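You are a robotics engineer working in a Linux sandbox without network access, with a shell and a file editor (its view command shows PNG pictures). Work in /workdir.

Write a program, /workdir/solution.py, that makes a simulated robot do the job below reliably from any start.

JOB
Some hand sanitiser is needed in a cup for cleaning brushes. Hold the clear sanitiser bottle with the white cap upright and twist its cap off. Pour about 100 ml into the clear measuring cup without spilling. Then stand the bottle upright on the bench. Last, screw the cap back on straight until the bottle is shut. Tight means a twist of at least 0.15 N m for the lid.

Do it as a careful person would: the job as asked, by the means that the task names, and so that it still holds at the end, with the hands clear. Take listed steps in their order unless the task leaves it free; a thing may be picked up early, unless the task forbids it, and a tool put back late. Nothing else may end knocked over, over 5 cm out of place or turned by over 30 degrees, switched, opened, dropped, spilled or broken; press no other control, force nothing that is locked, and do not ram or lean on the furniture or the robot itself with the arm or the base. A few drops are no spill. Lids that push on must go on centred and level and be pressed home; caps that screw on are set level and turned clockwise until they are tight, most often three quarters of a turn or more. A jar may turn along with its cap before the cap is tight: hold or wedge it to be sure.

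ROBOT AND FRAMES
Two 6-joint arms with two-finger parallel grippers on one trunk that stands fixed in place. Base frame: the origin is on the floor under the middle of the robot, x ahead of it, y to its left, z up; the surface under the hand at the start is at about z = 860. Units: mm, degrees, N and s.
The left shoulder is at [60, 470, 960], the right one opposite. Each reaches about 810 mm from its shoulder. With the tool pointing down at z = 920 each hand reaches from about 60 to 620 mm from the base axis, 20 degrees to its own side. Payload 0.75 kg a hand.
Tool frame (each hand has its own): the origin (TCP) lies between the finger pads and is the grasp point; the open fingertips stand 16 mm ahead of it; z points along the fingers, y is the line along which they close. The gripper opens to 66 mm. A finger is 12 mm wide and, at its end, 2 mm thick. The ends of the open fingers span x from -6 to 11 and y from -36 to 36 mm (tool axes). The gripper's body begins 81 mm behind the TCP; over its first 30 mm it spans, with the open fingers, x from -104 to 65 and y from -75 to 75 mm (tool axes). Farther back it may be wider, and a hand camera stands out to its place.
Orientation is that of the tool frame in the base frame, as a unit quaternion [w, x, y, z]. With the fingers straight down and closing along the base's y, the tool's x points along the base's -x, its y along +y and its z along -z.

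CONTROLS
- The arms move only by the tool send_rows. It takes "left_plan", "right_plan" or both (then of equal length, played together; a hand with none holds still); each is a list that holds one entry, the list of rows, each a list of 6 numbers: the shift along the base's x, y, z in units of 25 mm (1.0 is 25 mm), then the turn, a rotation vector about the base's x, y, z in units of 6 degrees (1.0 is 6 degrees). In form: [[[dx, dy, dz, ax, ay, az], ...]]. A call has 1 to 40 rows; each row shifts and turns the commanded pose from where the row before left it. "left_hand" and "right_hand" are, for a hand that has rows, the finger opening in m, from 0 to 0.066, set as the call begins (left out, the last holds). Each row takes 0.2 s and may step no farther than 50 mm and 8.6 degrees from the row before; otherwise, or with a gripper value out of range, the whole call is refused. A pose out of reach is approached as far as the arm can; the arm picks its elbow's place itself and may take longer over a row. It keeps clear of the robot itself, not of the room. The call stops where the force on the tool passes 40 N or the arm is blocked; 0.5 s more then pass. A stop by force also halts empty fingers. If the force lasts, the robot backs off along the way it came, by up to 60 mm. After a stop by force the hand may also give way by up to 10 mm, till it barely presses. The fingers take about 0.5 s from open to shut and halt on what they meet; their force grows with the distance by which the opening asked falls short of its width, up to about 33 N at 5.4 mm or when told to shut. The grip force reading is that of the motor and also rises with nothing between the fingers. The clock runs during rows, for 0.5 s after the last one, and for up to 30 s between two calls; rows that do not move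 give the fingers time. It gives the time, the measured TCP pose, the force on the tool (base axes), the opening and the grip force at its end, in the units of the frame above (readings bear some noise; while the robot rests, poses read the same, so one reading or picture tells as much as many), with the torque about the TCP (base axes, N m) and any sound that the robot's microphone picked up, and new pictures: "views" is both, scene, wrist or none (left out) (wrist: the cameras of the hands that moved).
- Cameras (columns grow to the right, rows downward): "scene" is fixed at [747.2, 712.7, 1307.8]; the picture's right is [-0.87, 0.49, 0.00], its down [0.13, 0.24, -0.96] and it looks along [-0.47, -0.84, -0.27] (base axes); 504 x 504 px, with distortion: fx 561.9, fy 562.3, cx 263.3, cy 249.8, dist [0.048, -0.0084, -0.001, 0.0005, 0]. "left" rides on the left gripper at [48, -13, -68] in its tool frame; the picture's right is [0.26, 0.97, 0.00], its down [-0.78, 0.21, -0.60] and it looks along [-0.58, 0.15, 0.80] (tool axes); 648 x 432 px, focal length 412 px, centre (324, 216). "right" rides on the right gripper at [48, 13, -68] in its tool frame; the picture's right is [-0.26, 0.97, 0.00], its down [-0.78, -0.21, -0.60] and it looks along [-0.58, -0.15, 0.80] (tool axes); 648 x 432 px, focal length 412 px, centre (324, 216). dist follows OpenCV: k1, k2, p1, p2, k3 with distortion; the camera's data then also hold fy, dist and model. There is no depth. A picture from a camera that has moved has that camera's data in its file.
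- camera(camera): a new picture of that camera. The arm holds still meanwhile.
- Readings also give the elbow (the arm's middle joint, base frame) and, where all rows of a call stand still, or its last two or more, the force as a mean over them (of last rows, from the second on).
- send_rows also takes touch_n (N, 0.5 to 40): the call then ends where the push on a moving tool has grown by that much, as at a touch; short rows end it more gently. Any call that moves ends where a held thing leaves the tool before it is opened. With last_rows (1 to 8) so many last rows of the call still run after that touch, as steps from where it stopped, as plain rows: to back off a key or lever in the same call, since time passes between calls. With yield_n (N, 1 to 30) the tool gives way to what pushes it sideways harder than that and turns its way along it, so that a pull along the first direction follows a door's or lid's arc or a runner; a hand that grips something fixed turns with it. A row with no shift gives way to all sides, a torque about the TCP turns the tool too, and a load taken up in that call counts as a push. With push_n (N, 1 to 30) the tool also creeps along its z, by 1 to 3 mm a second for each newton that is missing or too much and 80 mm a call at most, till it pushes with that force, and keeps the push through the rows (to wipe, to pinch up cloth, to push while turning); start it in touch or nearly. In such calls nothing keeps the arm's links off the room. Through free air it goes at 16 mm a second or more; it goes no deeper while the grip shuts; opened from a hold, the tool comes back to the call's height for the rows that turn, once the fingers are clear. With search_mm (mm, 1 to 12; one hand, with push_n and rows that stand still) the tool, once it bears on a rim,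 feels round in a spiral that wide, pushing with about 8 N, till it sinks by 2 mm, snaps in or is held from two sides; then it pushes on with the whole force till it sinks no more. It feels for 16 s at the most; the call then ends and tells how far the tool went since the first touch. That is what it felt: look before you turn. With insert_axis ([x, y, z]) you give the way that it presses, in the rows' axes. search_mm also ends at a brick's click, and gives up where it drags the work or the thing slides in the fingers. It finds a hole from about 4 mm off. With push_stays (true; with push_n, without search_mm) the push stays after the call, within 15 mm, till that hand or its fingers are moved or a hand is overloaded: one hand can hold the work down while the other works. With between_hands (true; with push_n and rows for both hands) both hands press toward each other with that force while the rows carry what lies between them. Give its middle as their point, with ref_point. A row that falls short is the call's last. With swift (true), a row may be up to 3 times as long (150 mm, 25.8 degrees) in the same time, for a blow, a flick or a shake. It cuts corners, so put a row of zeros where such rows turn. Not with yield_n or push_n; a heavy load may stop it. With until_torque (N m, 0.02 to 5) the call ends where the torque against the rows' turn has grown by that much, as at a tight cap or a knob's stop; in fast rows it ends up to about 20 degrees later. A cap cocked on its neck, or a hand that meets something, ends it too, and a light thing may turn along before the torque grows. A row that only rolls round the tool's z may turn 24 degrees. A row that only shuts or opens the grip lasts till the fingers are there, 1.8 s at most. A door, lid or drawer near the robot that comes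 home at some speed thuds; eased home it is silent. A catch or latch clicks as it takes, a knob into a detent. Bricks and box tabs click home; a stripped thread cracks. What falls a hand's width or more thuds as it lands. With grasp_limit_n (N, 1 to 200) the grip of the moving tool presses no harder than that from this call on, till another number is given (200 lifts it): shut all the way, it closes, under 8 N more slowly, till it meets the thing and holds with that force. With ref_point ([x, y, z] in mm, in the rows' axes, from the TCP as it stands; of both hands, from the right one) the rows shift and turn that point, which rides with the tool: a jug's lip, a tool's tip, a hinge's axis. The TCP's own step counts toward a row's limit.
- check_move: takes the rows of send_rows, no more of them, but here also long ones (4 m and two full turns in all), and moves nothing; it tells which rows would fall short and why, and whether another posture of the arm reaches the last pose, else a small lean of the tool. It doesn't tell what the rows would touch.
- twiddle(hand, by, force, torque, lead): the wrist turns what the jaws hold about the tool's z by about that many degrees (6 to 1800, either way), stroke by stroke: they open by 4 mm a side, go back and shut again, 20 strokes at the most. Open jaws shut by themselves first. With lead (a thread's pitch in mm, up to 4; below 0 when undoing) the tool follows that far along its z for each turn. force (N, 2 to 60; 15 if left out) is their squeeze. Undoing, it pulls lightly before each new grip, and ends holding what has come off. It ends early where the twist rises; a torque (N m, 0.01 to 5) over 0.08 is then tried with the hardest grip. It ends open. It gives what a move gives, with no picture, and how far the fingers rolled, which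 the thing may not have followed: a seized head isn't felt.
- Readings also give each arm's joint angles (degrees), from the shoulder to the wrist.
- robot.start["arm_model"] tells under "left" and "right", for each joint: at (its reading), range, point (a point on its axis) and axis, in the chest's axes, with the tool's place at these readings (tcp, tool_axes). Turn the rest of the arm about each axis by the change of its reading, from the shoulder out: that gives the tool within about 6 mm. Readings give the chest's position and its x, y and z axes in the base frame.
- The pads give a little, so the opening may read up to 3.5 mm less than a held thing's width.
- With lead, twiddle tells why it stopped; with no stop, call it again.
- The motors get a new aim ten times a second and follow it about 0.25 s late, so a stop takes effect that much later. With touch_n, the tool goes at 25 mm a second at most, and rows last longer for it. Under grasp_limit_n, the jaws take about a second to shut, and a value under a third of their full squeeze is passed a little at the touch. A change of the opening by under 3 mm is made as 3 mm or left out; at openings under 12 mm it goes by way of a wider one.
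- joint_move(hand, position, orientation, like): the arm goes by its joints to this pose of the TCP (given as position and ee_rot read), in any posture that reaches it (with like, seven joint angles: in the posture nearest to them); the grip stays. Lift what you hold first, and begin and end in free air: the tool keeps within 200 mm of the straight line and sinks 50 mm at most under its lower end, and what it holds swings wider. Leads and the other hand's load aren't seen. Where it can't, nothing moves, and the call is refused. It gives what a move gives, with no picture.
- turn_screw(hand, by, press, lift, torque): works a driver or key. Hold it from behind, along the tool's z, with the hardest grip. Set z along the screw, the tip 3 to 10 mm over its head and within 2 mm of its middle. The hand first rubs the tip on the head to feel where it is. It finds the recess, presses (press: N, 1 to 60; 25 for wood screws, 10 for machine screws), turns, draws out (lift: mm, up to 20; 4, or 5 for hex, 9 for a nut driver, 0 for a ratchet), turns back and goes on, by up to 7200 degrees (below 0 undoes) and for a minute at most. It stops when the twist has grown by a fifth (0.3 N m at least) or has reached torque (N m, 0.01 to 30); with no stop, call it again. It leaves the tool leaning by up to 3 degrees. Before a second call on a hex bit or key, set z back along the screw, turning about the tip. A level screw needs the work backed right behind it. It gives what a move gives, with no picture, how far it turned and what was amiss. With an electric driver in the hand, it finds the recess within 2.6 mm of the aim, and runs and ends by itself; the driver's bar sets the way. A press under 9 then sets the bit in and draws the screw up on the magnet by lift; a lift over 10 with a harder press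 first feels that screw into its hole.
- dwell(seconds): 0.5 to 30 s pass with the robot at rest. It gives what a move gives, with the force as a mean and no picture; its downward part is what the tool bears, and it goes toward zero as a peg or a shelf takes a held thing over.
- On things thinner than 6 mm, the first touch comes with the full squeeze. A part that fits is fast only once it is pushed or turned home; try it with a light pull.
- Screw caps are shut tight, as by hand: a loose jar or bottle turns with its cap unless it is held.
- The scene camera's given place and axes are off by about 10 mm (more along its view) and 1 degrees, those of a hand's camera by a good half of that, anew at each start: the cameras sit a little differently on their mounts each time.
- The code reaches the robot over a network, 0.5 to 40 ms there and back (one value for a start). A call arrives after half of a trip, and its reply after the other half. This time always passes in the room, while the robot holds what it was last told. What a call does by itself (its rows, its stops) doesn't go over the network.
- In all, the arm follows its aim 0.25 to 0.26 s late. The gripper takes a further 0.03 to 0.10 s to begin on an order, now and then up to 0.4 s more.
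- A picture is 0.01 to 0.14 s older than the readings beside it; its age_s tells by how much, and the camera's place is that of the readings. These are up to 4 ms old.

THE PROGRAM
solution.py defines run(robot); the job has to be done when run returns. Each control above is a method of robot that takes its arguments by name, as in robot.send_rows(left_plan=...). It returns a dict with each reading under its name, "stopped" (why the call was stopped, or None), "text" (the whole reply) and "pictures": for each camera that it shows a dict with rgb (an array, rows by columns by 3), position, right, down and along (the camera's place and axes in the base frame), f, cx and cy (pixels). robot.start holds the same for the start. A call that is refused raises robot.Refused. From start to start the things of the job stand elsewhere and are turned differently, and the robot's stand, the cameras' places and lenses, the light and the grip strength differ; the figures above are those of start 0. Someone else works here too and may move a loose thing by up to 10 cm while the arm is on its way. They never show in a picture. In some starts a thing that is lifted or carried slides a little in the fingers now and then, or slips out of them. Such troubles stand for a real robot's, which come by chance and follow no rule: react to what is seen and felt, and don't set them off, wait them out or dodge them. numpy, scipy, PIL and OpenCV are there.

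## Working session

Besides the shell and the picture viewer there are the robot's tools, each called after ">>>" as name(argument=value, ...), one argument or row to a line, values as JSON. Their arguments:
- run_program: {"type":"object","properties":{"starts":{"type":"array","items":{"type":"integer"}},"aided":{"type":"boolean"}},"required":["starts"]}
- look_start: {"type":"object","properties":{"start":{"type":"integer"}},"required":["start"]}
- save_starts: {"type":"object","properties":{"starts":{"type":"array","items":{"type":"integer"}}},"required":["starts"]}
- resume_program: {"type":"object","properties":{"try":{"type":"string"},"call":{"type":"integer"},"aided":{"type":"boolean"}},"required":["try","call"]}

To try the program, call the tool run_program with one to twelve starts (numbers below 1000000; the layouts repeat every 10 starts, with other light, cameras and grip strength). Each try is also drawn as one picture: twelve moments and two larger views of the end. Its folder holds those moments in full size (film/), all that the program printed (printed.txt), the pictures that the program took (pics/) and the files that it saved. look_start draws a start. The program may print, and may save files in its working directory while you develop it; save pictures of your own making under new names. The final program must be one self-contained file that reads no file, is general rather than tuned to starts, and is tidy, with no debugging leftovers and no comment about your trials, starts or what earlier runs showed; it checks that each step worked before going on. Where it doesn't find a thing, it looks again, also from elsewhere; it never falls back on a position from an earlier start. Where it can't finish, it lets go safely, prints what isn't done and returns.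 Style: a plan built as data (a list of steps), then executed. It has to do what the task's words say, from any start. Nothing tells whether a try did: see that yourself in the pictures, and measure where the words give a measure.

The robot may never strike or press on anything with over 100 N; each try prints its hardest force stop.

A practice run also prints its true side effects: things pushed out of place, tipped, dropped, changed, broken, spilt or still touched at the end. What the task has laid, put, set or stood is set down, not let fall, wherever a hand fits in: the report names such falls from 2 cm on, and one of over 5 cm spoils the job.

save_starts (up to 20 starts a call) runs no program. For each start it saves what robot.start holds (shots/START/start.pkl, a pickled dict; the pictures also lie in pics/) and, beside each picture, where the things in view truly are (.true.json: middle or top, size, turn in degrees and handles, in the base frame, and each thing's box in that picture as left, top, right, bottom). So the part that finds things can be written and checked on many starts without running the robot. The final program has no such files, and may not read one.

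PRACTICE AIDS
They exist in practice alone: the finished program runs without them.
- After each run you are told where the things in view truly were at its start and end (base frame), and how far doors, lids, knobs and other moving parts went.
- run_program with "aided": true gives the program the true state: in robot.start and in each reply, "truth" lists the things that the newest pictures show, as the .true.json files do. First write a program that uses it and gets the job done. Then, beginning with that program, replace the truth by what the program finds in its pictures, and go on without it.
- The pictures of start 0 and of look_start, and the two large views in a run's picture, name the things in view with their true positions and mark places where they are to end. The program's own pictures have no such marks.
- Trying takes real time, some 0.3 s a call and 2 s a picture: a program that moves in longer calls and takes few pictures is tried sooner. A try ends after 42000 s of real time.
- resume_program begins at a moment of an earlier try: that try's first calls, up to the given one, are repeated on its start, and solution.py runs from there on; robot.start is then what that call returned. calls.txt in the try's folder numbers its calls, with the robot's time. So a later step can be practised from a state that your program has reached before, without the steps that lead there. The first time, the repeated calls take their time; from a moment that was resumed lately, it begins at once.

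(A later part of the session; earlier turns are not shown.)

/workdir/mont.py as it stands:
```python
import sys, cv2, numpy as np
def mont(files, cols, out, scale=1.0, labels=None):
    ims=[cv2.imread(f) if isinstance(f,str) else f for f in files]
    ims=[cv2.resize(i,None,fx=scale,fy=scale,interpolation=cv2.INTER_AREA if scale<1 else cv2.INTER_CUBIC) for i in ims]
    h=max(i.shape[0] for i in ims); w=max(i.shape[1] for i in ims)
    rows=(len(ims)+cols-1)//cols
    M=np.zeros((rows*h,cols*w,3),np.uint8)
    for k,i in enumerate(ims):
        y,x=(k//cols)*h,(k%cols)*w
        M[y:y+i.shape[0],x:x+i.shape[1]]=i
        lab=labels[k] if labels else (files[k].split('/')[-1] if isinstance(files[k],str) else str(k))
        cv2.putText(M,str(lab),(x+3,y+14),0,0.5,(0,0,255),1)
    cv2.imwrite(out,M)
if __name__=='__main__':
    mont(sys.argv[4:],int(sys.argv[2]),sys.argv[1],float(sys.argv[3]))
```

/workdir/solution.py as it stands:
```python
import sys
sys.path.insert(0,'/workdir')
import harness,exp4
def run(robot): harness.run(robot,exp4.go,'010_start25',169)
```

```bash
cd /workdir && cat build.py dev_solution.py harness.py fake.py tr.py lgs.py
```

```text
"""src/*.py -> main.py (with #D debug lines) and final.py (without)."""
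import glob
files=sorted(glob.glob('/workdir/src/*.py'))
open('/workdir/main.py','w').write('\n\n'.join(open(f).read() for f in files))
src='\n\n'.join(open(f).read() for f in files if 'z_dev' not in f)
open('/workdir/final.py','w').write(''.join(l for l in src.splitlines(True) if not l.rstrip().endswith('#D')))
import sys
sys.path.insert(0,'/workdir')
import harness,main
def go(tap):
    main.TAP.append(tap); main.run(tap)
def run(robot): harness.run(robot,go)
"""Dev harness: records calls to log.pkl (streamed), stdout to out.txt; can replay a log up to a call and go on live."""
import os
os.environ['OMP_NUM_THREADS']=os.environ['OPENBLAS_NUM_THREADS']='1'
import sys,pickle,shutil,traceback,time,cv2,numpy as np
cv2.setNumThreads(1)
np.set_printoptions(precision=1,suppress=True,linewidth=200)
def pack(r):
    r=dict(r); r['pictures']={c:{**p,'rgb':cv2.imencode('.png',np.ascontiguousarray(p['rgb']),[cv2.IMWRITE_PNG_COMPRESSION,1])[1]} for c,p in r.get('pictures',{}).items()}; return r
def unpack(r):
    r=dict(r); r['pictures']={c:{**p,'rgb':cv2.imdecode(p['rgb'],1)} for c,p in r.get('pictures',{}).items()}; return r
def read(run):
    out=[]
    with open(run if run.endswith('.pkl') else f'/workdir/runs/{run}/log.pkl','rb') as f:
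        while True:
            try: out.append(pickle.load(f))
            except (EOFError,pickle.UnpicklingError): return out
class EndOfLog(BaseException): pass
class Refused(Exception): pass
class Tap:
    def __init__(s,robot,old=None,upto=None,save=True):
        s._r=robot; s.t=0.0; s._old=old; s._upto=(len(old)-1 if upto is None else upto) if old else 0; s.n=0
        s.Refused=robot.Refused if robot else Refused
        s.start=unpack(old[0][2]) if old else robot.start
        s._f=open('log.pkl','wb') if save else None; s._w('start',{},pack(s.start)); s.truth={}; s._t(s.start)
    def _w(s,*x):
        if s._f: pickle.dump(x,s._f); s._f.flush()
    def _t(s,r):
        for t in r.get('truth') or []:
            if t['name'] in('sanitiser bottle','lid','mixing cup'):
                k=t['name']; old=s.truth.get(k)
                if k=='lid' and t['size'][0]>40: continue
                if k=='mixing cup' and t['yaw']==90 and (old is None or np.hypot(*np.subtract(old['centre'],t['centre'])[:2])>30): continue
                s.truth[k]=t
    def __getattr__(s,name):
        if name.startswith('_'): raise AttributeError(name)
        def call(**kw):
            s.n+=1
            if s.n<=s._upto:
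                n,k,p=s._old[s.n]
                if n!=name: raise EndOfLog(f'replay out of step at {s.n}: {n} vs {name}')
                s._w(n,k,p)
                if 'refused' in p: raise s.Refused(p['refused'])
                r=unpack(p)
            else:
                if s._r is None: raise EndOfLog('end')
                try: r=getattr(s._r,name)(**kw)
                except s.Refused as e: s._w(name,kw,{'refused':str(e)}); print('REFUSED',name,e); raise
                s._w(name,kw,pack(r))
            s._t(r); s.t=r.get('t',s.t)
            extra=[l for l in r['text'].split('\n') if not l.startswith(('left_','right_','chest','t: ','taken','truth')) and 'joints allow' not in l and l.strip()]
            if extra: print(f'   [{s.n} {name} t={r.get("t")}]',' | '.join(extra)[:400])
            return r
        return call
def run(robot,fn,old=None,upto=None):
    shutil.copy('/workdir/main.py','main_copy.py')
    out=sys.stdout; sys.stdout=open('out.txt','w',buffering=1); t=time.time()
    tap=Tap(robot,read(old) if old else None,upto)
    try: fn(tap)
    except BaseException: traceback.print_exc(file=sys.stdout); print('EXC',traceback.format_exc()[-150:],file=out)
    print('real %.0f s cpu %.0f s calls %d'%(time.time()-t,time.process_time(),tap.n)); sys.stdout.close(); sys.stdout=out
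"""Kinematic stand-in for the robot, with perception replaced by truth: tests planner + step logic."""
import sys,time,pickle,traceback
import harness,main
from main import *
START=harness.unpack(harness.read('008_start10')[0][2])
class Ref(Exception): pass
class Fake:
    Refused=Ref
    def __init__(s,lay,events=()):
        s.b0,s.cup,s.spots,s.others,*_=pickle.load(open(f'runs/008_start1{lay}/map.pkl','rb'))
        s.bottle=Pose(s.b0); s.cap=Pose(s.b0+UP*181); s.screw=0.0; s.on=True; s.vol=0.0; s.t=0.0; s.n=0; s.pics=0; s.events=list(events); s.flow=0
        s.q={}; s.gap={'left':66.,'right':66.}; s.held={}; s.worst={}
        for h in SIDE:
            q,k=START[h+'_joint angles'],SIDE[h]; s.q[h]=np.array([k*q[0],q[1],q[3],k*q[4],q[5],k*q[6]],float)
        s.aim={h:forward(h,s.q[h]+SAG) for h in SIDE}
        s.mount={h:forward(h,s.q[h]).inverse()*View(h,START['pictures'][h],None).read for h in SIDE}
        s.start=s.reply(); s.start['pictures']={h:s.pic(h) for h in SIDE}
    def tool(s,h): return forward(h,s.q[h])
    def pic(s,h):
        c=s.tool(h)*s.mount[h]; return dict(rgb=np.zeros((432,648,3),np.uint8),f=412.,cx=324,cy=216,position=c.p,right=c.R[:,0],down=c.R[:,1],along=c.R[:,2])
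    def reply(s,stopped=None):
        r=dict(t=s.t,stopped=stopped,text='',pictures={})
        for h in SIDE:
            T=s.tool(h); x,y,z,w=Rotation.from_matrix(T.R).as_quat(); q,k=s.q[h],SIDE[h]
            r.update({h+'_position':T.p,h+'_ee_rot':[w,x,y,z],h+'_finger_gap':s.gap[h],h+'_joint angles':[k*q[0],q[1],0,q[2],k*q[3],q[4],k*q[5]],h+'_wrist_force':0,h+'_wrist_torque':0})
        return r
    def tick(s,dt):
        s.t+=dt
        for h,(what,rel) in s.held.items():
            if what=='bottle':
                s.bottle=s.tool(h)*rel
                if s.on and not any(w=='cap' for w,_ in s.held.values()): s.cap=s.bottle*Pose(UP*(181+4.5*min(1,s.screw/270)))
            else:
                new=s.tool(h)*rel
                if s.on:
                    s.screw+=turn_of(new.R@s.cap.R.T)[2]
                    if s.screw>270 and new.p[2]>s.bottle.p[2]+192: s.on=False
                elif np.linalg.norm(new.p-s.bottle.to_world(UP*185.5))<3: s.on=True; s.screw=270
                s.cap=new
        tilt=angle_between(s.bottle.R[:,2],UP)
        if not s.on:
            head=max(0,(tilt-82)*14-s.vol); s.flow+=(head/2.4-s.flow)*min(1,dt/0.5); s.vol+=s.flow*dt
        for e in list(s.events):
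            if e(s): s.events.remove(e)
        B={h:arm_balls(h,s.q[h],s.held.get(h,[0])[0]=='bottle') for h in SIDE}
        for k,v in (('things',min(room_to_things(B[h],[cup_at(s.cup),*s.others]) for h in SIDE)),('arms',room_between(B['left'],B['right'])),('bench',min((B[h][:,2]-B[h][:,3]).min()-BENCH for h in SIDE)),
            ('bottle',min([room_to_things(B[h][8:],[bottle_at(s.bottle.p)]) for h in SIDE if s.bottle.p[2]<870],default=999))):
            if v<s.worst.get(k,(999,))[0]: s.worst[k]=(round(v),s.n)
    def camera(s,camera): s.n+=1; s.pics+=1; s.tick(0.15); return {'pictures':{camera:s.pic(camera)},'text':''}
    def joint_move(s,hand,position,orientation,like):
        s.n+=1; k=SIDE[hand]; q=np.array([k*like[0],like[1],like[3],k*like[4],like[5],k*like[6]]); a=s.q[hand]
        for x in np.linspace(a,q-SAG-np.sign(q-a)*DEAD_BAND/2,15): s.q[hand]=x; s.tick(0.2)
        s.aim[hand]=forward(hand,q); return s.reply()
    def grip(s,h,to):
        T=s.tool(h)
        if to>0: s.gap[h]=to; s.held.pop(h,None); return
        b=T.to_local(s.bottle.to_world(UP*100)); c=T.to_local(s.cap.p)
        if np.abs(b[1:]).max()<8: s.gap[h]=51; s.held[h]=('bottle',T.inverse()*s.bottle)
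        elif np.linalg.norm(c)<12: s.gap[h]=26; s.held[h]=('cap',T.inverse()*s.cap)
        else: s.gap[h]=0
    def send_rows(s,push_n=None,insert_axis=None,until_torque=None,search_mm=None,**kw):
        s.n+=1; plans={h:kw[h+'_plan'][0] for h in SIDE if h+'_plan' in kw}; n=len(list(plans.values())[0]); assert 1<=n<=40 and all(len(p)==n for p in plans.values())
        for h in SIDE:
            if h+'_hand' in kw: s.grip(h,kw[h+'_hand']*1000)
        q0={h:s.q[h].copy() for h in SIDE}
        for k in range(n):
            for h,rows in plans.items():
                st=np.array(rows[k])*[25,25,25,6,6,6]; a=np.linalg.norm(st[3:])
                if np.linalg.norm(st[:3])>50 or a>(24 if a and abs(st[3:]@s.aim[h].R[:,2])/a>0.999 else 8.6): raise Ref('row too long %s'%st)
                what=s.held.get(h,[0])[0]
                if insert_axis:
                    d=insert_axis[2]*3
                    if what=='bottle': d=max(d,BENCH-s.bottle.p[2])
                    if what=='cap':
                        floor=s.bottle.p[2]+181+4.5*min(1,s.screw/270) if math.dist(s.cap.p[:2],s.bottle.p[:2])<20 else BENCH+16
                        d=max(d,floor-s.cap.p[2]) if not(s.on and s.screw<270) else floor-s.cap.p[2]
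                    st[2]+=d
                elif push_n and what=='cap': st[2]=s.bottle.p[2]+181+4.5*min(1,s.screw/270)-s.cap.p[2]
                if until_torque and s.on and s.screw<=0: s.aim[h]=s.tool(h); s.tick(0.7); return s.reply('the torque grew by the amount asked')
                if push_n: s.aim[h]=forward(h,s.q[h]+SAG)
                s.aim[h]=s.aim[h].stepped(st); q=joints_for(h,s.aim[h],s.q[h])
                if joint_room(q)<0 or np.abs(q-SAG-s.q[h]).max()>40 or abs(q[4])<8: print('  !! joints',s.n,h,q,s.q[h])
                s.q[h]=np.clip(s.q[h],q-SAG-DEAD_BAND/2,q-SAG+DEAD_BAND/2)
                if what:
                    T=s.tool(h); z=(T*s.held[h][1]).p[2]
                    floor=BENCH if what=='bottle' else s.bottle.p[2]+181+4.5*np.clip(s.screw/270,0,1)+(0 if s.on or math.dist(s.cap.p[:2],s.bottle.p[:2])<2.5 else 8) if math.dist(s.cap.p[:2],s.bottle.p[:2])<20 else BENCH+16
                    if z<floor or what=='cap' and s.on and s.screw<270: s.q[h]=joints_for(h,T.shifted(UP*(floor-z)),s.q[h])
            s.tick(0.2)
        if push_n: s.aim[h]=forward(h,s.q[h]+SAG+np.sign(s.q[h]-q0[h])*(np.abs(s.q[h]-q0[h])>0.2)*DEAD_BAND/2)
        s.tick(0.5); return s.reply()
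def patch(F):
    def inview(v,p): x,y=v.project(p); return 0<x<648 and 0<y<432 and v.pose.to_local(p)[2]>0
    def locate(views,look,near,half,rise=3.0):
        if look is CUP: p,m=F.cup,F.cup+UP*50
        elif look is CAP_TOP: p=m=F.cap.p
        else:
            p,m=F.bottle.p,F.bottle.to_world(UP*170)
            if F.on and look is RING_FROM_ABOVE or not F.on and (look is SHUT_BOTTLE or look is CAP_FROM_BELOW): return None
        return p.copy() if (np.abs(p-near)<=np.r_[np.broadcast_to(half,2),rise+6]).all() and any(inview(v,m) for v in views) else None
    main.locate=locate
    main.bottle_in_hand=lambda v,tool: tool.inverse()*F.bottle if v.hand in F.held else None
    main.cap_in_hand=lambda v,tool: (tool.inverse()*Pose(F.cap.p,tool.R@about_y(180)) if v.hand in F.held else None)
    main.read_cup=lambda *a: F.vol if F.vol>12 else None
    main.map_bench=lambda v,k:(F.spots,F.others)
    Calibration.add=lambda s,v:None; Calibration.solve=lambda s:1000
def go(lay,events=(),verbose=False):
    F=Fake(lay,events); patch(F); main.TAP[:]=[F] if verbose else []; t=time.process_time()
    try: main.run(F)
    except Exception: traceback.print_exc()
    print(lay,'t %.0f calls %d pics %d cpu %.0f'%(F.t,F.n,F.pics,time.process_time()-t),'vol %.0f on %s screw %.0f'%(F.vol,F.on,F.screw),F.b0,F.bottle.p,F.gap,F.worst)
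if __name__=='__main__':
    for a in sys.argv[1:] or '0123456789': go(int(a[0]),verbose='v' in a)
"""tr.py RUN first last: calibrated poses per call"""
import sys
from dv import *
R=Run(sys.argv[1])
for n in range(int(sys.argv[2]),min(int(sys.argv[3])+1,len(R.L))):
    name,kw,r=R.L[n]
    if name=='camera' : print(n,'camera',kw['camera']); continue
    rig=R.at(n); hs=[h for h in SIDE if h+'_plan' in kw or kw.get('hand')==h]
    opts={k:v for k,v in kw.items() if not k.endswith('_plan') and k not in('position','orientation','like','hand')}
    tot=[(np.sum(kw[h+'_plan'][0],0)*[25,25,25,6,6,6],len(kw[h+'_plan'][0])) for h in hs if h+'_plan' in kw]
    s=f'{n} t{r.get("t",0):.1f} {hs[0][0] if hs else name}'+(' %s x%d'%(np.array2string(tot[0][0],precision=0),tot[0][1]) if tot else ' swing')+(' '+str(opts) if opts else '')
    for h in SIDE: s+=f' | {h[0]} {rig.pose(h).p} q5 {rig.joints(h)[5]:.0f} g{rig.gap(h):.1f}'+(f' F{np.array(rig.now[h+"_wrist_force"]).round(0)}' if h in hs else '')
    print(' '.join(s.split()).replace('. ',' ').replace("'",''))
"""lgs.py cols scale RUN:n,n,n ..."""
import sys,lg
from mont import mont
ims,lab=[],[]
for a in sys.argv[3:]:
    r,ns=a.split(':'); r=r if 'start' in r else r.replace('_','_start'); P=lg.pics(r)
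    for n in ns.split(','):
        for k,c,p in P:
            if k==int(n): ims.append(lg.img(p)); lab.append(f'{r[-2:]}:{k}{c[0]}')
mont(ims,int(sys.argv[1]),'view/a.png',float(sys.argv[2]),lab)
```

```bash
cd /workdir && cp dev_solution.py solution.py && cat dv.py && cut -c1-190 runs/010_start29/out.txt | grep -v settle | head -120
```

```text
"""dev: load a run's log, calibrate from its survey, give calibrated Views."""
import harness,pickle,os,glob
from main import *
from mont import mont
np.set_printoptions(precision=1,suppress=True,linewidth=200)
def runs(pat): return sorted((os.path.basename(d) for d in glob.glob('/workdir/runs/'+pat)),key=lambda r:(r[:3],int(r.split('start')[1])))
class Run:
    def __init__(s,run,ncal=18):
        s.name=run; s.L=harness.read(run); s.rig=Rig(type('R',(),{'start':harness.unpack(s.L[0][2])})); s.nows=[]; now=None; s.T=[]; tap=harness.Tap.__new__(harness.Tap); tap.__dict__['truth']={}
        for name,kw,r in s.L:
            if 'left_position' in r: now=r
            s.nows.append(now); tap._t(r); s.T.append(dict(tap.truth))
        f=f'/workdir/runs/{run}/cal.pkl'; C=s.cal=s.rig.calibration
        s.survey=[s.view(n,c) for n in range(ncal+1) for c in s.L[n][2].get('pictures',{}) if c!='scene']
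        if os.path.exists(f):
            C.errors,C.free,C.lift,st,s.good=pickle.load(open(f,'rb'))
            for v,k in zip(s.survey,st): v.stray=k; v.free=C.free[v.hand]; C.place(v)
        else:
            C.add(s.survey); s.good=C.solve(); pickle.dump((C.errors,C.free,C.lift,[v.stray for v in s.survey],s.good),open(f,'wb'))
    def at(s,n): s.rig.now=s.nows[n]; return s.rig
    def cams(s,cam): return [n for n,(_,_,r) in enumerate(s.L) if cam in r.get('pictures',{})]
    def tags(s,tag): return [int(l.split()[0]) for l in open(f'/workdir/runs/{s.name}/out.txt') if l[0].isdigit() and l.split(' ',1)[1].startswith(tag+' ')]
    def last(s,n,cam): return max(k for k in s.cams(cam) if k<=n)
    def view(s,n,c=None):
        P=harness.unpack(s.L[n][2])['pictures']; c=c or list(P)[0]; rig=s.at(n)
        if c=='scene': return View(c,P[c],None)
        v=View(c,P[c],rig.joints(c)); v.free=rig.calibration.free.get(c,v.free); rig.calibration.place(v); return v
    def foot(s,n,k='mixing cup'): return np.r_[s.T[n][k]['centre'][:2],860.]
def crop(v,centre,w,h,out=3.0,img=None):
    """Upright virtual view centred on a point: w x h mm at `out` px per mm."""
    d=centre-v.pose.p; z=unit(d); x=unit(np.cross(z,UP)); y=np.cross(z,x)
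    gx,gy=np.meshgrid((np.arange(int(w*out))-w*out/2)/out,(np.arange(int(h*out))-h*out/2)/out)
    p=v.project(centre+gx[...,None]*x+gy[...,None]*y).astype(np.float32)
    return cv2.remap(v.rgb if img is None else img,p[...,0],p[...,1],cv2.INTER_CUBIC)[:,:,::-1].copy()
def seen(v,p,m=0):
    x,y=v.project(p); return m<=x<648-m and m<=y<432-m and v.free[int(y),int(x)]>0
def out(ims,cols,labels=None,scale=1.0): mont(ims,cols,'view/a.png',scale,labels)
def drawn(v,outline,centre,at,w,h,o=3.0,axis=UP,img=None):
    """crop with an outline's points drawn."""
    im=crop(v,at,w,h,o,img); pts=trace(v,outline,centre,axis)[0][0]
    z=unit(at-v.pose.p); x=unit(np.cross(z,UP)); y=np.cross(z,x); d=pts-v.pose.p; d=d/(d@z)[:,None]*np.linalg.norm(at-v.pose.p)
    for a,b in zip(d@x,d@y): cv2.circle(im,(int((a+w/2)*o*16),int((b+h/2)*o*16)),12,(0,0,255),-1,cv2.LINE_AA,4)
    return im
0 t0 STEP find the bottle and the cup
18 t23 cal [-0.5  0.2  0.2  1.4 -2.3  1.2 -1.  -3.1  0.5 -0.4  0.   0.   0.3  0.3 -0.3 -0.4 -1.3 -2.8 -1.6 -5.   5.7 -0.1 -0.5 -0.2] [0.  0.  1.5]
18 t23 locate ['SHUT_BOTTLE'] 0.77 [395.5 -98.  860.3] [-84.5 -98.    0.3]
18 t23 locate ['CUP'] 0.58 [437.  155.6 861.3] [-43.  155.6   1.3]
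18 t23 STEP share the work between the hands
18 t23 hands left [ 360. -110.  860.] -62.65012421993013
20 t33 STEP take the bottle
24 t36 locate ['SHUT_BOTTLE'] 0.87 [ 399.1 -103.3  859.2] [ 3.5 -5.2 -0.8]
28 t43 locate ['CAP_FROM_BELOW'] 0.83 [393.6 -97.9 860.9] [-5.5  5.3  0.9]
30 t44 locate ['CAP_FROM_BELOW'] 0.86 [394.  -98.6 861.5] [ 0.5 -0.6  1.5]
33 t48 held 0.54 [95.8  0.5  0.5  0.9]
33 t48 STEP stand the bottle where both hands reach it
34 t48 held 0.54 [95.7  0.5  0.5  0.9]
36 t49 held 0.56 [95.9  0.3  0.3  0.9]
38 t51 held 0.55 [95.6  1.2  0.4  0.1]
40 t54 lower left 26.0 22.4 -> 3.5 lag 3.6 [-4.3, 4.4, 7.8]
41 t55 lower left 8.5 0.5 -> 3.0 lag 11.6 [-7.1, 11.9, 8.3]
42 t56 lower left 8.0 0.2 -> 2.8 lag 19.5 [-5.9, 8.6, 10.6]
44 t57 held 0.46 [93.   2.2  1.   3. ]
46 t59 locate ['RING_FROM_BELOW'] 0.38 [ 362.7 -110.   859.9] [-3.8  4.7 -0.1]
46 t59 locate ['RING_FROM_BELOW'] 0.15 [ 375.9 -127.1  859.9] [  9.4 -12.4  -0.1]
46 t59 locate ['RING_FROM_BELOW'] 0.14 [ 348.1 -129.4  860. ] [-18.4 -14.6   0. ]
Trying to stand the bottle where both hands reach it: the bottle is not seen standing between the fingers.
46 t59 STEP stand the bottle where both hands reach it
51 t68 locate ['SHUT_BOTTLE'] 0.86 [ 368.1 -115.5  858.9] [ 1.7 -0.8 -1.1]
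55 t75 locate ['CAP_FROM_BELOW'] 0.83 [ 362.7 -110.   861. ] [-5.4  5.5  1. ]
57 t76 locate ['CAP_FROM_BELOW'] 0.86 [ 363.1 -110.6  861.2] [ 0.4 -0.6  1.2]
61 t80 held 0.44 [93.8  1.2 -0.5 -0.8]
62 t80 held 0.42 [93.8  1.2 -0.5 -0.9]
63 t82 lower left 5.0 -0.0 -> 0.0 lag 5.0 [-3.4, 9.1, 7.8]
64 t83 STEP twist the cap off
65 t83 held 0.50 [93.1  0.9 -0.3  0.4]
69 t88 locate ['CAP_TOP'] 0.86 [ 363.8 -111.8 1042.4] [ 1.  -0.3  1.4]
74 t102 lifted 21.800013318590118
76 t104 held 0.77 [ 1.6  0.7  2.9 -0.4]
76 t104 locate ['RING_FROM_ABOVE'] 0.87 [ 362.9 -113.   860. ] [-0.1 -2.4  0. ]
76 t104 ring [ 362.9 -113.   860. ]
76 t104 STEP lay the cap down
78 t108 held 0.75 [ 0.9  0.2  3.6 -0.1]
79 t110 lower right 26.0 23.7 -> 1.1 lag 2.3 [4.1, 0.8, 15.7]
80 t111 lower right 6.1 0.4 -> 0.8 lag 8.1 [0.9, -0.2, 31.2]
84 t115 locate ['CAP_TOP'] 0.87 [ 272.2 -258.2  877.6] [-0.1  0.8  0.9]
84 t115 STEP pour 100 ml
84 t115 pour -47.82357912814135 1 [ 463.4 -204.1 1000.1] [-15.5  62.4 -76.6]
88 t120 locate ['CUP'] 0.51 [434.8 162.9 860.4] [-2.2  7.3  0.4]
90 t122 held 0.74 [120.6  -0.2   1.4   0.4]
Trying to pour 100 ml: the bottle has slipped out.
91 t125 STEP pour 100 ml
96 t136 locate ['OPEN_BOTTLE'] 0.27 [488.3  91.3 859. ] [123.   -6.7  -1. ]
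96 t136 locate ['OPEN_BOTTLE'] 0.27 [457.2 164.7 860.7] [91.8 66.6  0.7]
96 t136 locate ['OPEN_BOTTLE'] 0.24 [431.6 153.1 862.3] [66.2 55.   2.3]
96 t136 locate ['OPEN_BOTTLE'] 0.23 [267.5 166.2 857.7] [-97.9  68.2  -2.3]
99 t138 locate ['OPEN_BOTTLE'] 0.24 [182.7 -52.7 860.7] [-182.7 -150.8    0.7]
99 t138 locate ['OPEN_BOTTLE'] 0.21 [455.9 165.6 861.3] [90.5 67.5  1.3]
99 t138 locate ['OPEN_BOTTLE'] 0.19 [434.6 153.2 860.4] [69.2 55.1  0.4]
99 t138 locate ['OPEN_BOTTLE'] 0.15 [188.8  45.7 858.6] [-176.6  -52.3   -1.4]
102 t142 locate ['OPEN_BOTTLE'] 0.20 [ 197.4 -134.4  859.4] [-168.  -232.5   -0.6]
102 t142 locate ['OPEN_BOTTLE'] 0.19 [182.7 -52.7 860.7] [-182.7 -150.8    0.7]
102 t142 locate ['OPEN_BOTTLE'] 0.17 [580.2 232.8 859. ] [214.8 134.8  -1. ]
102 t142 locate ['OPEN_BOTTLE'] 0.16 [466.3 343.1 859.9] [101.  245.1  -0.1]
105 t146 locate ['OPEN_BOTTLE'] 0.25 [641.5 392.2 860.4] [276.1 294.1   0.4]
105 t146 locate ['OPEN_BOTTLE'] 0.20 [678.1 -16.8 860.9] [ 312.8 -114.9    0.9]
105 t146 locate ['OPEN_BOTTLE'] 0.19 [670.8 -64.9 860.6] [ 305.4 -163.     0.6]
105 t146 locate ['OPEN_BOTTLE'] 0.18 [482.7 366.4 860.4] [117.3 268.4   0.4]
Trying to pour 100 ml: it is not to be seen near (365, 98).
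105 t146 STEP pour 100 ml
109 t151 locate ['OPEN_BOTTLE'] 0.27 [480.1  94.5 861.3] [114.8  -3.6   1.3]
109 t151 locate ['OPEN_BOTTLE'] 0.26 [268.7 164.4 859.3] [-96.6  66.3  -0.7]
109 t151 locate ['OPEN_BOTTLE'] 0.25 [436.1 152.3 859.3] [70.7 54.2 -0.7]
109 t151 locate ['OPEN_BOTTLE'] 0.20 [399.9  17.  860.9] [ 34.6 -81.1   0.9]
112 t154 locate ['OPEN_BOTTLE'] 0.22 [456.1 164.2 860.8] [90.7 66.1  0.8]
112 t154 locate ['OPEN_BOTTLE'] 0.22 [348.7 131.9 859.7] [-16.7  33.8  -0.3]
112 t154 locate ['OPEN_BOTTLE'] 0.17 [188.6  41.2 858.7] [-176.8  -56.8   -1.3]
112 t154 locate ['OPEN_BOTTLE'] 0.13 [183.9 -54.8 859.9] [-181.5 -152.8   -0.1]
115 t157 locate ['OPEN_BOTTLE'] 0.17 [609.7 225.9 860.8] [244.3 127.9   0.8]
115 t157 locate ['OPEN_BOTTLE'] 0.16 [581.  232.9 858.7] [215.6 134.8  -1.3]
115 t157 locate ['OPEN_BOTTLE'] 0.15 [465.3 342.5 860.7] [100.  244.4   0.7]
115 t157 locate ['OPEN_BOTTLE'] 0.14 [ 198.4 -136.   860. ] [-167.  -234.1    0. ]
118 t162 locate ['OPEN_BOTTLE'] 0.24 [643.1 393.3 859.5] [277.7 295.2  -0.5]
118 t162 locate ['OPEN_BOTTLE'] 0.19 [669.  -54.5 859.8] [ 303.7 -152.6   -0.2]
118 t162 locate ['OPEN_BOTTLE'] 0.19 [481.9 366.7 861.3] [116.5 268.6   1.3]
118 t162 locate ['OPEN_BOTTLE'] 0.09 [677.4 -14.7 862.2] [ 312.  -112.8    2.2]
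Trying to pour 100 ml: it is not to be seen near (365, 98).
118 t162 STEP pour 100 ml
122 t167 locate ['OPEN_BOTTLE'] 0.26 [422.9 166.2 860.2] [57.5 68.1  0.2]
122 t167 locate ['OPEN_BOTTLE'] 0.20 [400.8  15.1 860.2] [ 35.4 -83.    0.2]
122 t167 locate ['OPEN_BOTTLE'] 0.20 [254.8 200.4 860.2] [-110.6  102.4    0.2]
122 t167 locate ['OPEN_BOTTLE'] 0.19 [479.2  93.6 860.1] [113.8  -4.4   0.1]
125 t170 locate ['OPEN_BOTTLE'] 0.25 [182.4  50.  860.7] [-182.9  -48.1    0.7]
125 t170 locate ['OPEN_BOTTLE'] 0.21 [189.8 -54.2 860.3] [-175.6 -152.3    0.3]
125 t170 locate ['OPEN_BOTTLE'] 0.20 [348.9 131.8 859.7] [-16.5  33.7  -0.3]
125 t170 locate ['OPEN_BOTTLE'] 0.11 [304.7 145.4 857.4] [-60.7  47.3  -2.6]
128 t173 locate ['OPEN_BOTTLE'] 0.17 [555.5  46.1 858.6] [190.1 -52.   -1.4]
128 t173 locate ['OPEN_BOTTLE'] 0.16 [183.1  58.  860.7] [-182.3  -40.1    0.7]
128 t173 locate ['OPEN_BOTTLE'] 0.15 [465.6 346.1 861.1] [100.2 248.1   1.1]
128 t173 locate ['OPEN_BOTTLE'] 0.14 [367.7 -98.3 861. ] [   2.3 -196.4    1. ]
131 t177 locate ['OPEN_BOTTLE'] 0.23 [670.2 -55.4 860. ] [ 304.8 -153.4    0. ]
131 t177 locate ['OPEN_BOTTLE'] 0.22 [627.4 406.4 860.7] [262.  308.4   0.7]
131 t177 locate ['OPEN_BOTTLE'] 0.18 [482.  365.7 860.9] [116.6 267.6   0.9]
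131 t177 locate ['OPEN_BOTTLE'] 0.15 [680.1 -17.5 861.1] [ 314.7 -115.5    1.1]
Trying to pour 100 ml: it is not to be seen near (365, 98).
131 t177 STEP take the cap's hand away
134 t183 STEP take the bottle's hand away
The cup reads 0 ml of the 100 wanted.
Not done: pour 100 ml; stand the bottle on the bench; screw the cap on.
real 1456 s cpu 19 s calls 135
```

```bash
cd /workdir && for s in 20 21 22 23 24 25 26 27 28 29; do echo == $s; grep -E "held 0\.[0-9]+ \[ ?(8|9|1[0-9])[0-9]\." runs/010_start$s/out.txt | awk '{printf "%s:%s %s %s %s | ", $1,$4,$5,$6,$7}'; echo; done; ls runs/010_start29 runs/010_start29/film
```

```text
== 20
34:0.80 [97.4 1.5 1.4 | 35:0.80 [97.4 1.5 1.4 | 37:0.80 [97.2 1.2 1.6 | 39:0.73 [96.6 1.6 1.6 | 44:0.73 [96.9 2.5 1.6 | 49:0.73 [101.4 0.2 1.6 | 52:0.73 [101.1 0.8 1.6 | 76:0.77 [101.4 1.6 1.3 | 78:0.72 [101.7 1.2 1.1 | 81:0.77 [101.7 1.6 0.8 | 146:0.67 [102.2 0.9 1.5 | 148:0.72 [101.5 1.1 1.3 | 150:0.64 [101. 1.6 1.5 | 155:0.65 [101.1 2.2 1.2 | 160:0.77 [99.7 1.4 0.9 | 163:0.72 [99.8 1.1 1. | 186:0.65 [100.3 2.9 1.3 | 214:0.70 [99.9 1.8 1.7 | 
== 21
36:0.81 [94.7 0.4 -0.1 | 37:0.81 [94.6 0.4 -0.1 | 39:0.81 [94.3 0.7 -0.4 | 41:0.73 [94.4 1.2 -0.3 | 47:0.74 [94.5 4.1 0.1 | 54:0.73 [96.4 1.1 0. | 59:0.80 [96.7 2.2 0.1 | 83:0.78 [95.9 1.3 0.3 | 85:0.77 [95.7 1.6 0.2 | 88:0.72 [96.6 1.3 -0. | 137:0.75 [97.3 0.5 0.2 | 139:0.79 [102.1 -2.9 0.7 | 141:0.70 [96.5 1.4 0.8 | 147:0.80 [95.5 3.8 0. | 154:0.82 [98.6 1.8 0.9 | 159:0.77 [99.1 3.2 0.4 | 180:0.78 [98.7 3. 0.3 | 198:0.80 [98.9 2.7 0.5 | 
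== 22
33:0.67 [94.3 1.9 0.9 | 34:0.67 [94.3 1.8 1.1 | 36:0.76 [101.2 1.3 2.9 | 38:0.76 [94.8 1.3 1.7 | 44:0.70 [94.4 5.1 1.9 | 51:0.82 [93.5 0.1 1.2 | 56:0.77 [93.6 2.4 1.8 | 80:0.73 [115.6 -1.4 1.1 | 82:0.71 [115.1 -8.7 1.6 | 85:0.57 [101.7 -3.3 0. | 139:0.69 [114.3 -7.6 1.7 | 141:0.67 [114.3 -7.4 1.2 | 143:0.68 [113.2 -6.6 1.5 | 149:0.74 [113.5 -9.4 1. | 155:0.74 [97.3 0.4 1.9 | 160:0.77 [97.1 1.9 1.7 | 187:0.74 [97.1 3.6 2. | 
== 23
33:0.80 [96.7 1.1 0.4 | 34:0.80 [96.6 1.1 0.4 | 36:0.80 [96.4 1. 0.2 | 38:0.80 [96.2 1.1 0.5 | 43:0.67 [95.9 2.3 0.6 | 48:0.76 [98.1 1.5 0.7 | 51:0.77 [98.2 2.2 0.5 | 76:0.81 [97.9 2.7 0.7 | 78:0.81 [97.6 2.8 0.8 | 81:0.31 [97.1 2. 0.2 | 132:0.74 [98.4 2.9 0.5 | 134:0.74 [98.2 2.6 0.8 | 136:0.74 [98.3 2.7 1.1 | 141:0.78 [98.5 4.6 0.8 | 147:0.79 [93.7 0.9 1.6 | 152:0.79 [94.5 2.1 0.9 | 178:0.78 [93.9 3.2 1. | 
== 24
33:0.69 [95.3 0.5 1.4 | 34:0.69 [95.2 0.5 1.4 | 37:0.73 [95.2 1.3 0.9 | 61:0.63 [95.6 1.2 0.5 | 63:0.71 [94.8 2.1 0.6 | 66:0.74 [94.9 1.4 0.3 | 125:0.70 [95.5 1.6 0.3 | 127:0.72 [96.1 0.9 0.4 | 129:0.65 [94.8 1.9 0.5 | 134:0.63 [95.4 2.7 0.3 | 140:0.57 [97.9 1.8 0.9 | 145:0.63 [97.6 3.7 0.7 | 167:0.77 [97.6 2.4 0.9 | 182:0.77 [97.7 2.2 0.5 | 199:0.69 [97.9 3.2 0.6 | 
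== 25
33:0.74 [95.8 0.3 0.1 | 34:0.74 [95.8 0.3 0.1 | 36:0.74 [96.4 -0.2 0.2 | 38:0.72 [96.4 0.2 0.1 | 44:0.69 [96.1 1.1 -0. | 50:0.69 [101.5 0.8 0.5 | 53:0.69 [100.6 2. 0.5 | 77:0.77 [100.6 2.3 0.5 | 79:0.77 [101. 2.4 0.3 | 82:0.71 [101.5 1.5 0.2 | 134:0.58 [101.7 1.8 0.4 | 136:0.58 [101.6 2.1 0.4 | 138:0.57 [100.8 2.2 0.5 | 143:0.67 [101. 3.2 0.1 | 148:0.80 [95.8 -0.1 -0.1 | 151:0.83 [95.6 0.2 0.1 | 175:0.86 [95.6 0.9 0.2 | 184:0.85 [95.6 0.8 0.3 | 193:0.86 [95.6 1. 0.3 | 210:0.69 [95.5 1.9 0.1 | 
== 26
33:0.77 [98.5 -0.5 1.1 | 34:0.77 [98.2 -0.2 1.1 | 36:0.77 [98.3 -0.2 1. | 38:0.77 [98.4 -0.3 0.7 | 43:0.77 [97.6 0.4 1.1 | 49:0.79 [100.2 0.6 0.1 | 52:0.79 [100.3 0.5 0. | 77:0.77 [100.3 1.1 0.3 | 79:0.77 [99.9 0.7 0. | 82:0.66 [103.2 -4.4 0.5 | 144:0.71 [103.2 -2.5 0.1 | 146:0.71 [102.7 -2.1 0.2 | 148:0.53 [101.3 -4. 0.4 | 153:0.57 [100.6 -3.7 0.9 | 159:0.74 [99.7 0.6 0.9 | 162:0.77 [99.7 0.6 0.5 | 197:0.79 [99.4 1.1 -0. | 
== 27
33:0.62 [97.4 0.2 0.2 | 34:0.62 [97.5 0.1 0.2 | 36:0.60 [97. -0.1 0.1 | 38:0.76 [96.9 -0.1 -0.1 | 43:0.72 [96.9 1.2 -0. | 48:0.73 [96.7 0.5 -0. | 53:0.71 [97.1 1.5 -0. | 80:0.77 [97.2 1. -0.1 | 82:0.78 [97. 0.6 -0.4 | 85:0.79 [97.9 0.4 -0.9 | 137:0.67 [96.6 1. -0.4 | 139:0.67 [96.5 1.4 -0.5 | 141:0.56 [96.6 0.9 -0.1 | 147:0.67 [97.2 1.9 -0.4 | 153:0.77 [98.8 1. 0.2 | 158:0.82 [99.1 3.3 0. | 196:0.68 [98.8 3. -0.2 | 
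== 28
34:0.78 [95.9 -0.4 -0.6 | 35:0.78 [95.9 -0.4 -0.6 | 37:0.78 [96. -0.2 -0.7 | 39:0.78 [96.2 -0.3 -0.9 | 44:0.78 [96.5 0.1 -0.6 | 49:0.80 [101. -0.5 0.6 | 52:0.80 [101. -0. 0.5 | 79:0.80 [100.9 0.7 0.5 | 81:0.80 [100.5 0.3 0.4 | 84:0.67 [101.3 0.3 0.7 | 148:0.79 [100.5 0.6 0.5 | 150:0.72 [100.9 0.3 0.5 | 152:0.80 [100.2 1.4 0.4 | 157:0.80 [99.9 2.3 -0.2 | 162:0.79 [97.4 0.8 -0.7 | 165:0.79 [97.6 1. -0.6 | 205:0.78 [96.9 0.4 -0. | 
== 29
33:0.54 [95.8 0.5 0.5 | 34:0.54 [95.7 0.5 0.5 | 36:0.56 [95.9 0.3 0.3 | 38:0.55 [95.6 1.2 0.4 | 44:0.46 [93. 2.2 1. | 61:0.44 [93.8 1.2 -0.5 | 62:0.42 [93.8 1.2 -0.5 | 65:0.50 [93.1 0.9 -0.3 | 90:0.74 [120.6 -0.2 1.4 | 
runs/010_start29:
cal.pkl
calls.txt
film
film.png
log.pkl
main_copy.py
out.txt
pics
printed.txt
solution.py

runs/010_start29/film:
00_0s.png
01_12s.png
02_32s.png
03_44s.png
04_55s.png
05_71s.png
06_88s.png
07_108s.png
08_122s.png
09_141s.png
10_166s.png
11_184s.png
```

```bash
cd /workdir && python3 tr.py 010_start29 84 93; echo; python3 tr.py 010_start22 76 90; echo; python3 tr.py 010_start26 74 84; cat runs/010_start29/printed.txt | tail -20; python3 lgs.py 3 0.8 010_29:65,90,96 010_22:56,80,82
```

```text
84 camera right
85 t116.5 r [-3 -3 88 0 0 0.] x4 | l [ 362.8 -113.2 956.6] q5 -1 g50.9 | r [ 269.5 -261.3 1029.6] q5 -157 g66.0 F[ 1 0 -9.]
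86 t118.2 r swing | l [ 362.8 -113.2 956.6] q5 -1 g50.9 | r [ 462 -205.1 1092.3] q5 -81 g66.0 F[-18 -6 -9.]
87 t120.0 r [ 1 2 -96 1 0 -1.] x6 | l [ 362.7 -113.2 956.6] q5 -1 g50.9 | r [ 464.5 -203.2 999.2] q5 -92 g66.0 F[4 1 7.]
88 camera right
89 t121.9 l [-1 1 57 -1 -1 -0.] x4 | l [ 360.8 -113.2 984.2] q5 -1 g51.2 F[ 6 -12 -7.] | r [ 464.4 -203.4 998.5] q5 -92 g66.0
90 camera left
91 t125.4 l [ -1 217 17 -1 -0 15.] x14 | l [ 362.4 100.4 1018.1] q5 2 g21.7 F[ 8 -11 -7.] | r [ 464 -203.5 997.6] q5 -92 g66.0
92 t128.2 l [0 0 0 0 0 0.] x3 {left_hand: 0.066} | l [ 362.3 100.4 1018.1] q5 2 g65.7 F[ 2 -2 -1.] | r [ 463.8 -203.5 996.9] q5 -92 g66.0
93 t131.3 l [-64 62 105 0 1 -1.] x13 | l [ 302.6 166.1 1125.1] q5 13 g65.7 F[ 2 -4 -10.] | r [ 463.8 -203.6 996.4] q5 -92 g66.0

76 t107.1 l swing | l [ 453.4 293.4 1023.5] q5 89 g66.1 F[-15 3 -6.] | r [330.6 104.5 954.9] q5 3 g51.0
77 t108.4 l [ 1 0 -34 -0 -0 0.] x4 | l [456.6 292.9 994.4] q5 92 g66.1 F[ 5 -2 6.] | r [330.6 104.5 954.9] q5 3 g51.0
78 camera left
79 t110.4 r [-0 -2 58 1 -1 -0.] x4 | l [456.4 293.2 994 ] q5 92 g66.1 | r [330.1 103.8 983.1] q5 2 g51.0 F[ 3 8 -10.]
80 camera right
81 t112.5 r [39 68 10 2 -1 -1.] x7 | l [456.2 293.2 993.3] q5 92 g66.1 | r [ 367.4 169.9 1012.7] q5 3 g49.8 F[-11 -20 -0.]
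82 camera right
83 camera left
84 t115.8 r [ 21 -8 -32 10 56 5.] x12 | l [456 293.4 992.4] q5 92 g66.1 | r [391.6 163.3 989 ] q5 87 g49.8 F[0 1 4.]
85 camera right
86 t117.5 r [-18 4 -4 8 9 -4.] x5 | l [455.9 293.5 992.1] q5 92 g66.1 | r [375.6 166.9 983.9] q5 77 g49.8 F[3 3 4.]
87 camera left
88 t118.5 r [ 2 -3 21 2 1 0.] x2 | l [455.9 293.5 992 ] q5 92 g66.1 | r [374.6 166.7 982.8] q5 80 g49.8 F[ 4 12 -5.]
89 camera left
90 t119.5 r [1 2 9 1 1 0.] x2 | l [455.7 293.6 992 ] q5 92 g66.1 | r [375.7 167 984.4] q5 81 g49.8 F[-3 -5 -7.]

74 t103.5 r [ 1 -1 -104 0 -0 -0.] x6 | l [ 356.2 -110.8 961.4] q5 3 g51.0 | r [ 484.3 -172.1 993.9] q5 -69 g65.5 F[2 1 7.]
75 camera right
76 t104.8 l [ 1 -1 59 -2 -1 0.] x3 | l [ 355.8 -111.7 982.6] q5 3 g51.0 F[ 1 -1 -11.] | r [ 484.2 -172.2 993.5] q5 -69 g65.5
77 camera left
78 t109.0 l [162 249 -7 1 -1 4.] x17 | l [ 514.5 130.8 1000.8] q5 -28 g50.7 F[-10 1 0.] | r [ 484 -172.3 991.9] q5 -69 g65.5
79 camera left
80 camera right
81 t112.2 l [ 5 3 -9 -30 46 1.] x12 | l [523.8 133.3 985.8] q5 -81 g49.7 F[10 -3 -7.] | r [ 484.4 -172.3 990.6] q5 -69 g65.5
82 camera left
83 t114.0 l [ 2 -2 -16 -3 13 -3.] x5 | l [524.2 132.7 983.9] q5 -100 g49.5 F[ 2 -1 3.] | r [ 484.4 -172.5 990.2] q5 -69 g65.5
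84 camera right
```

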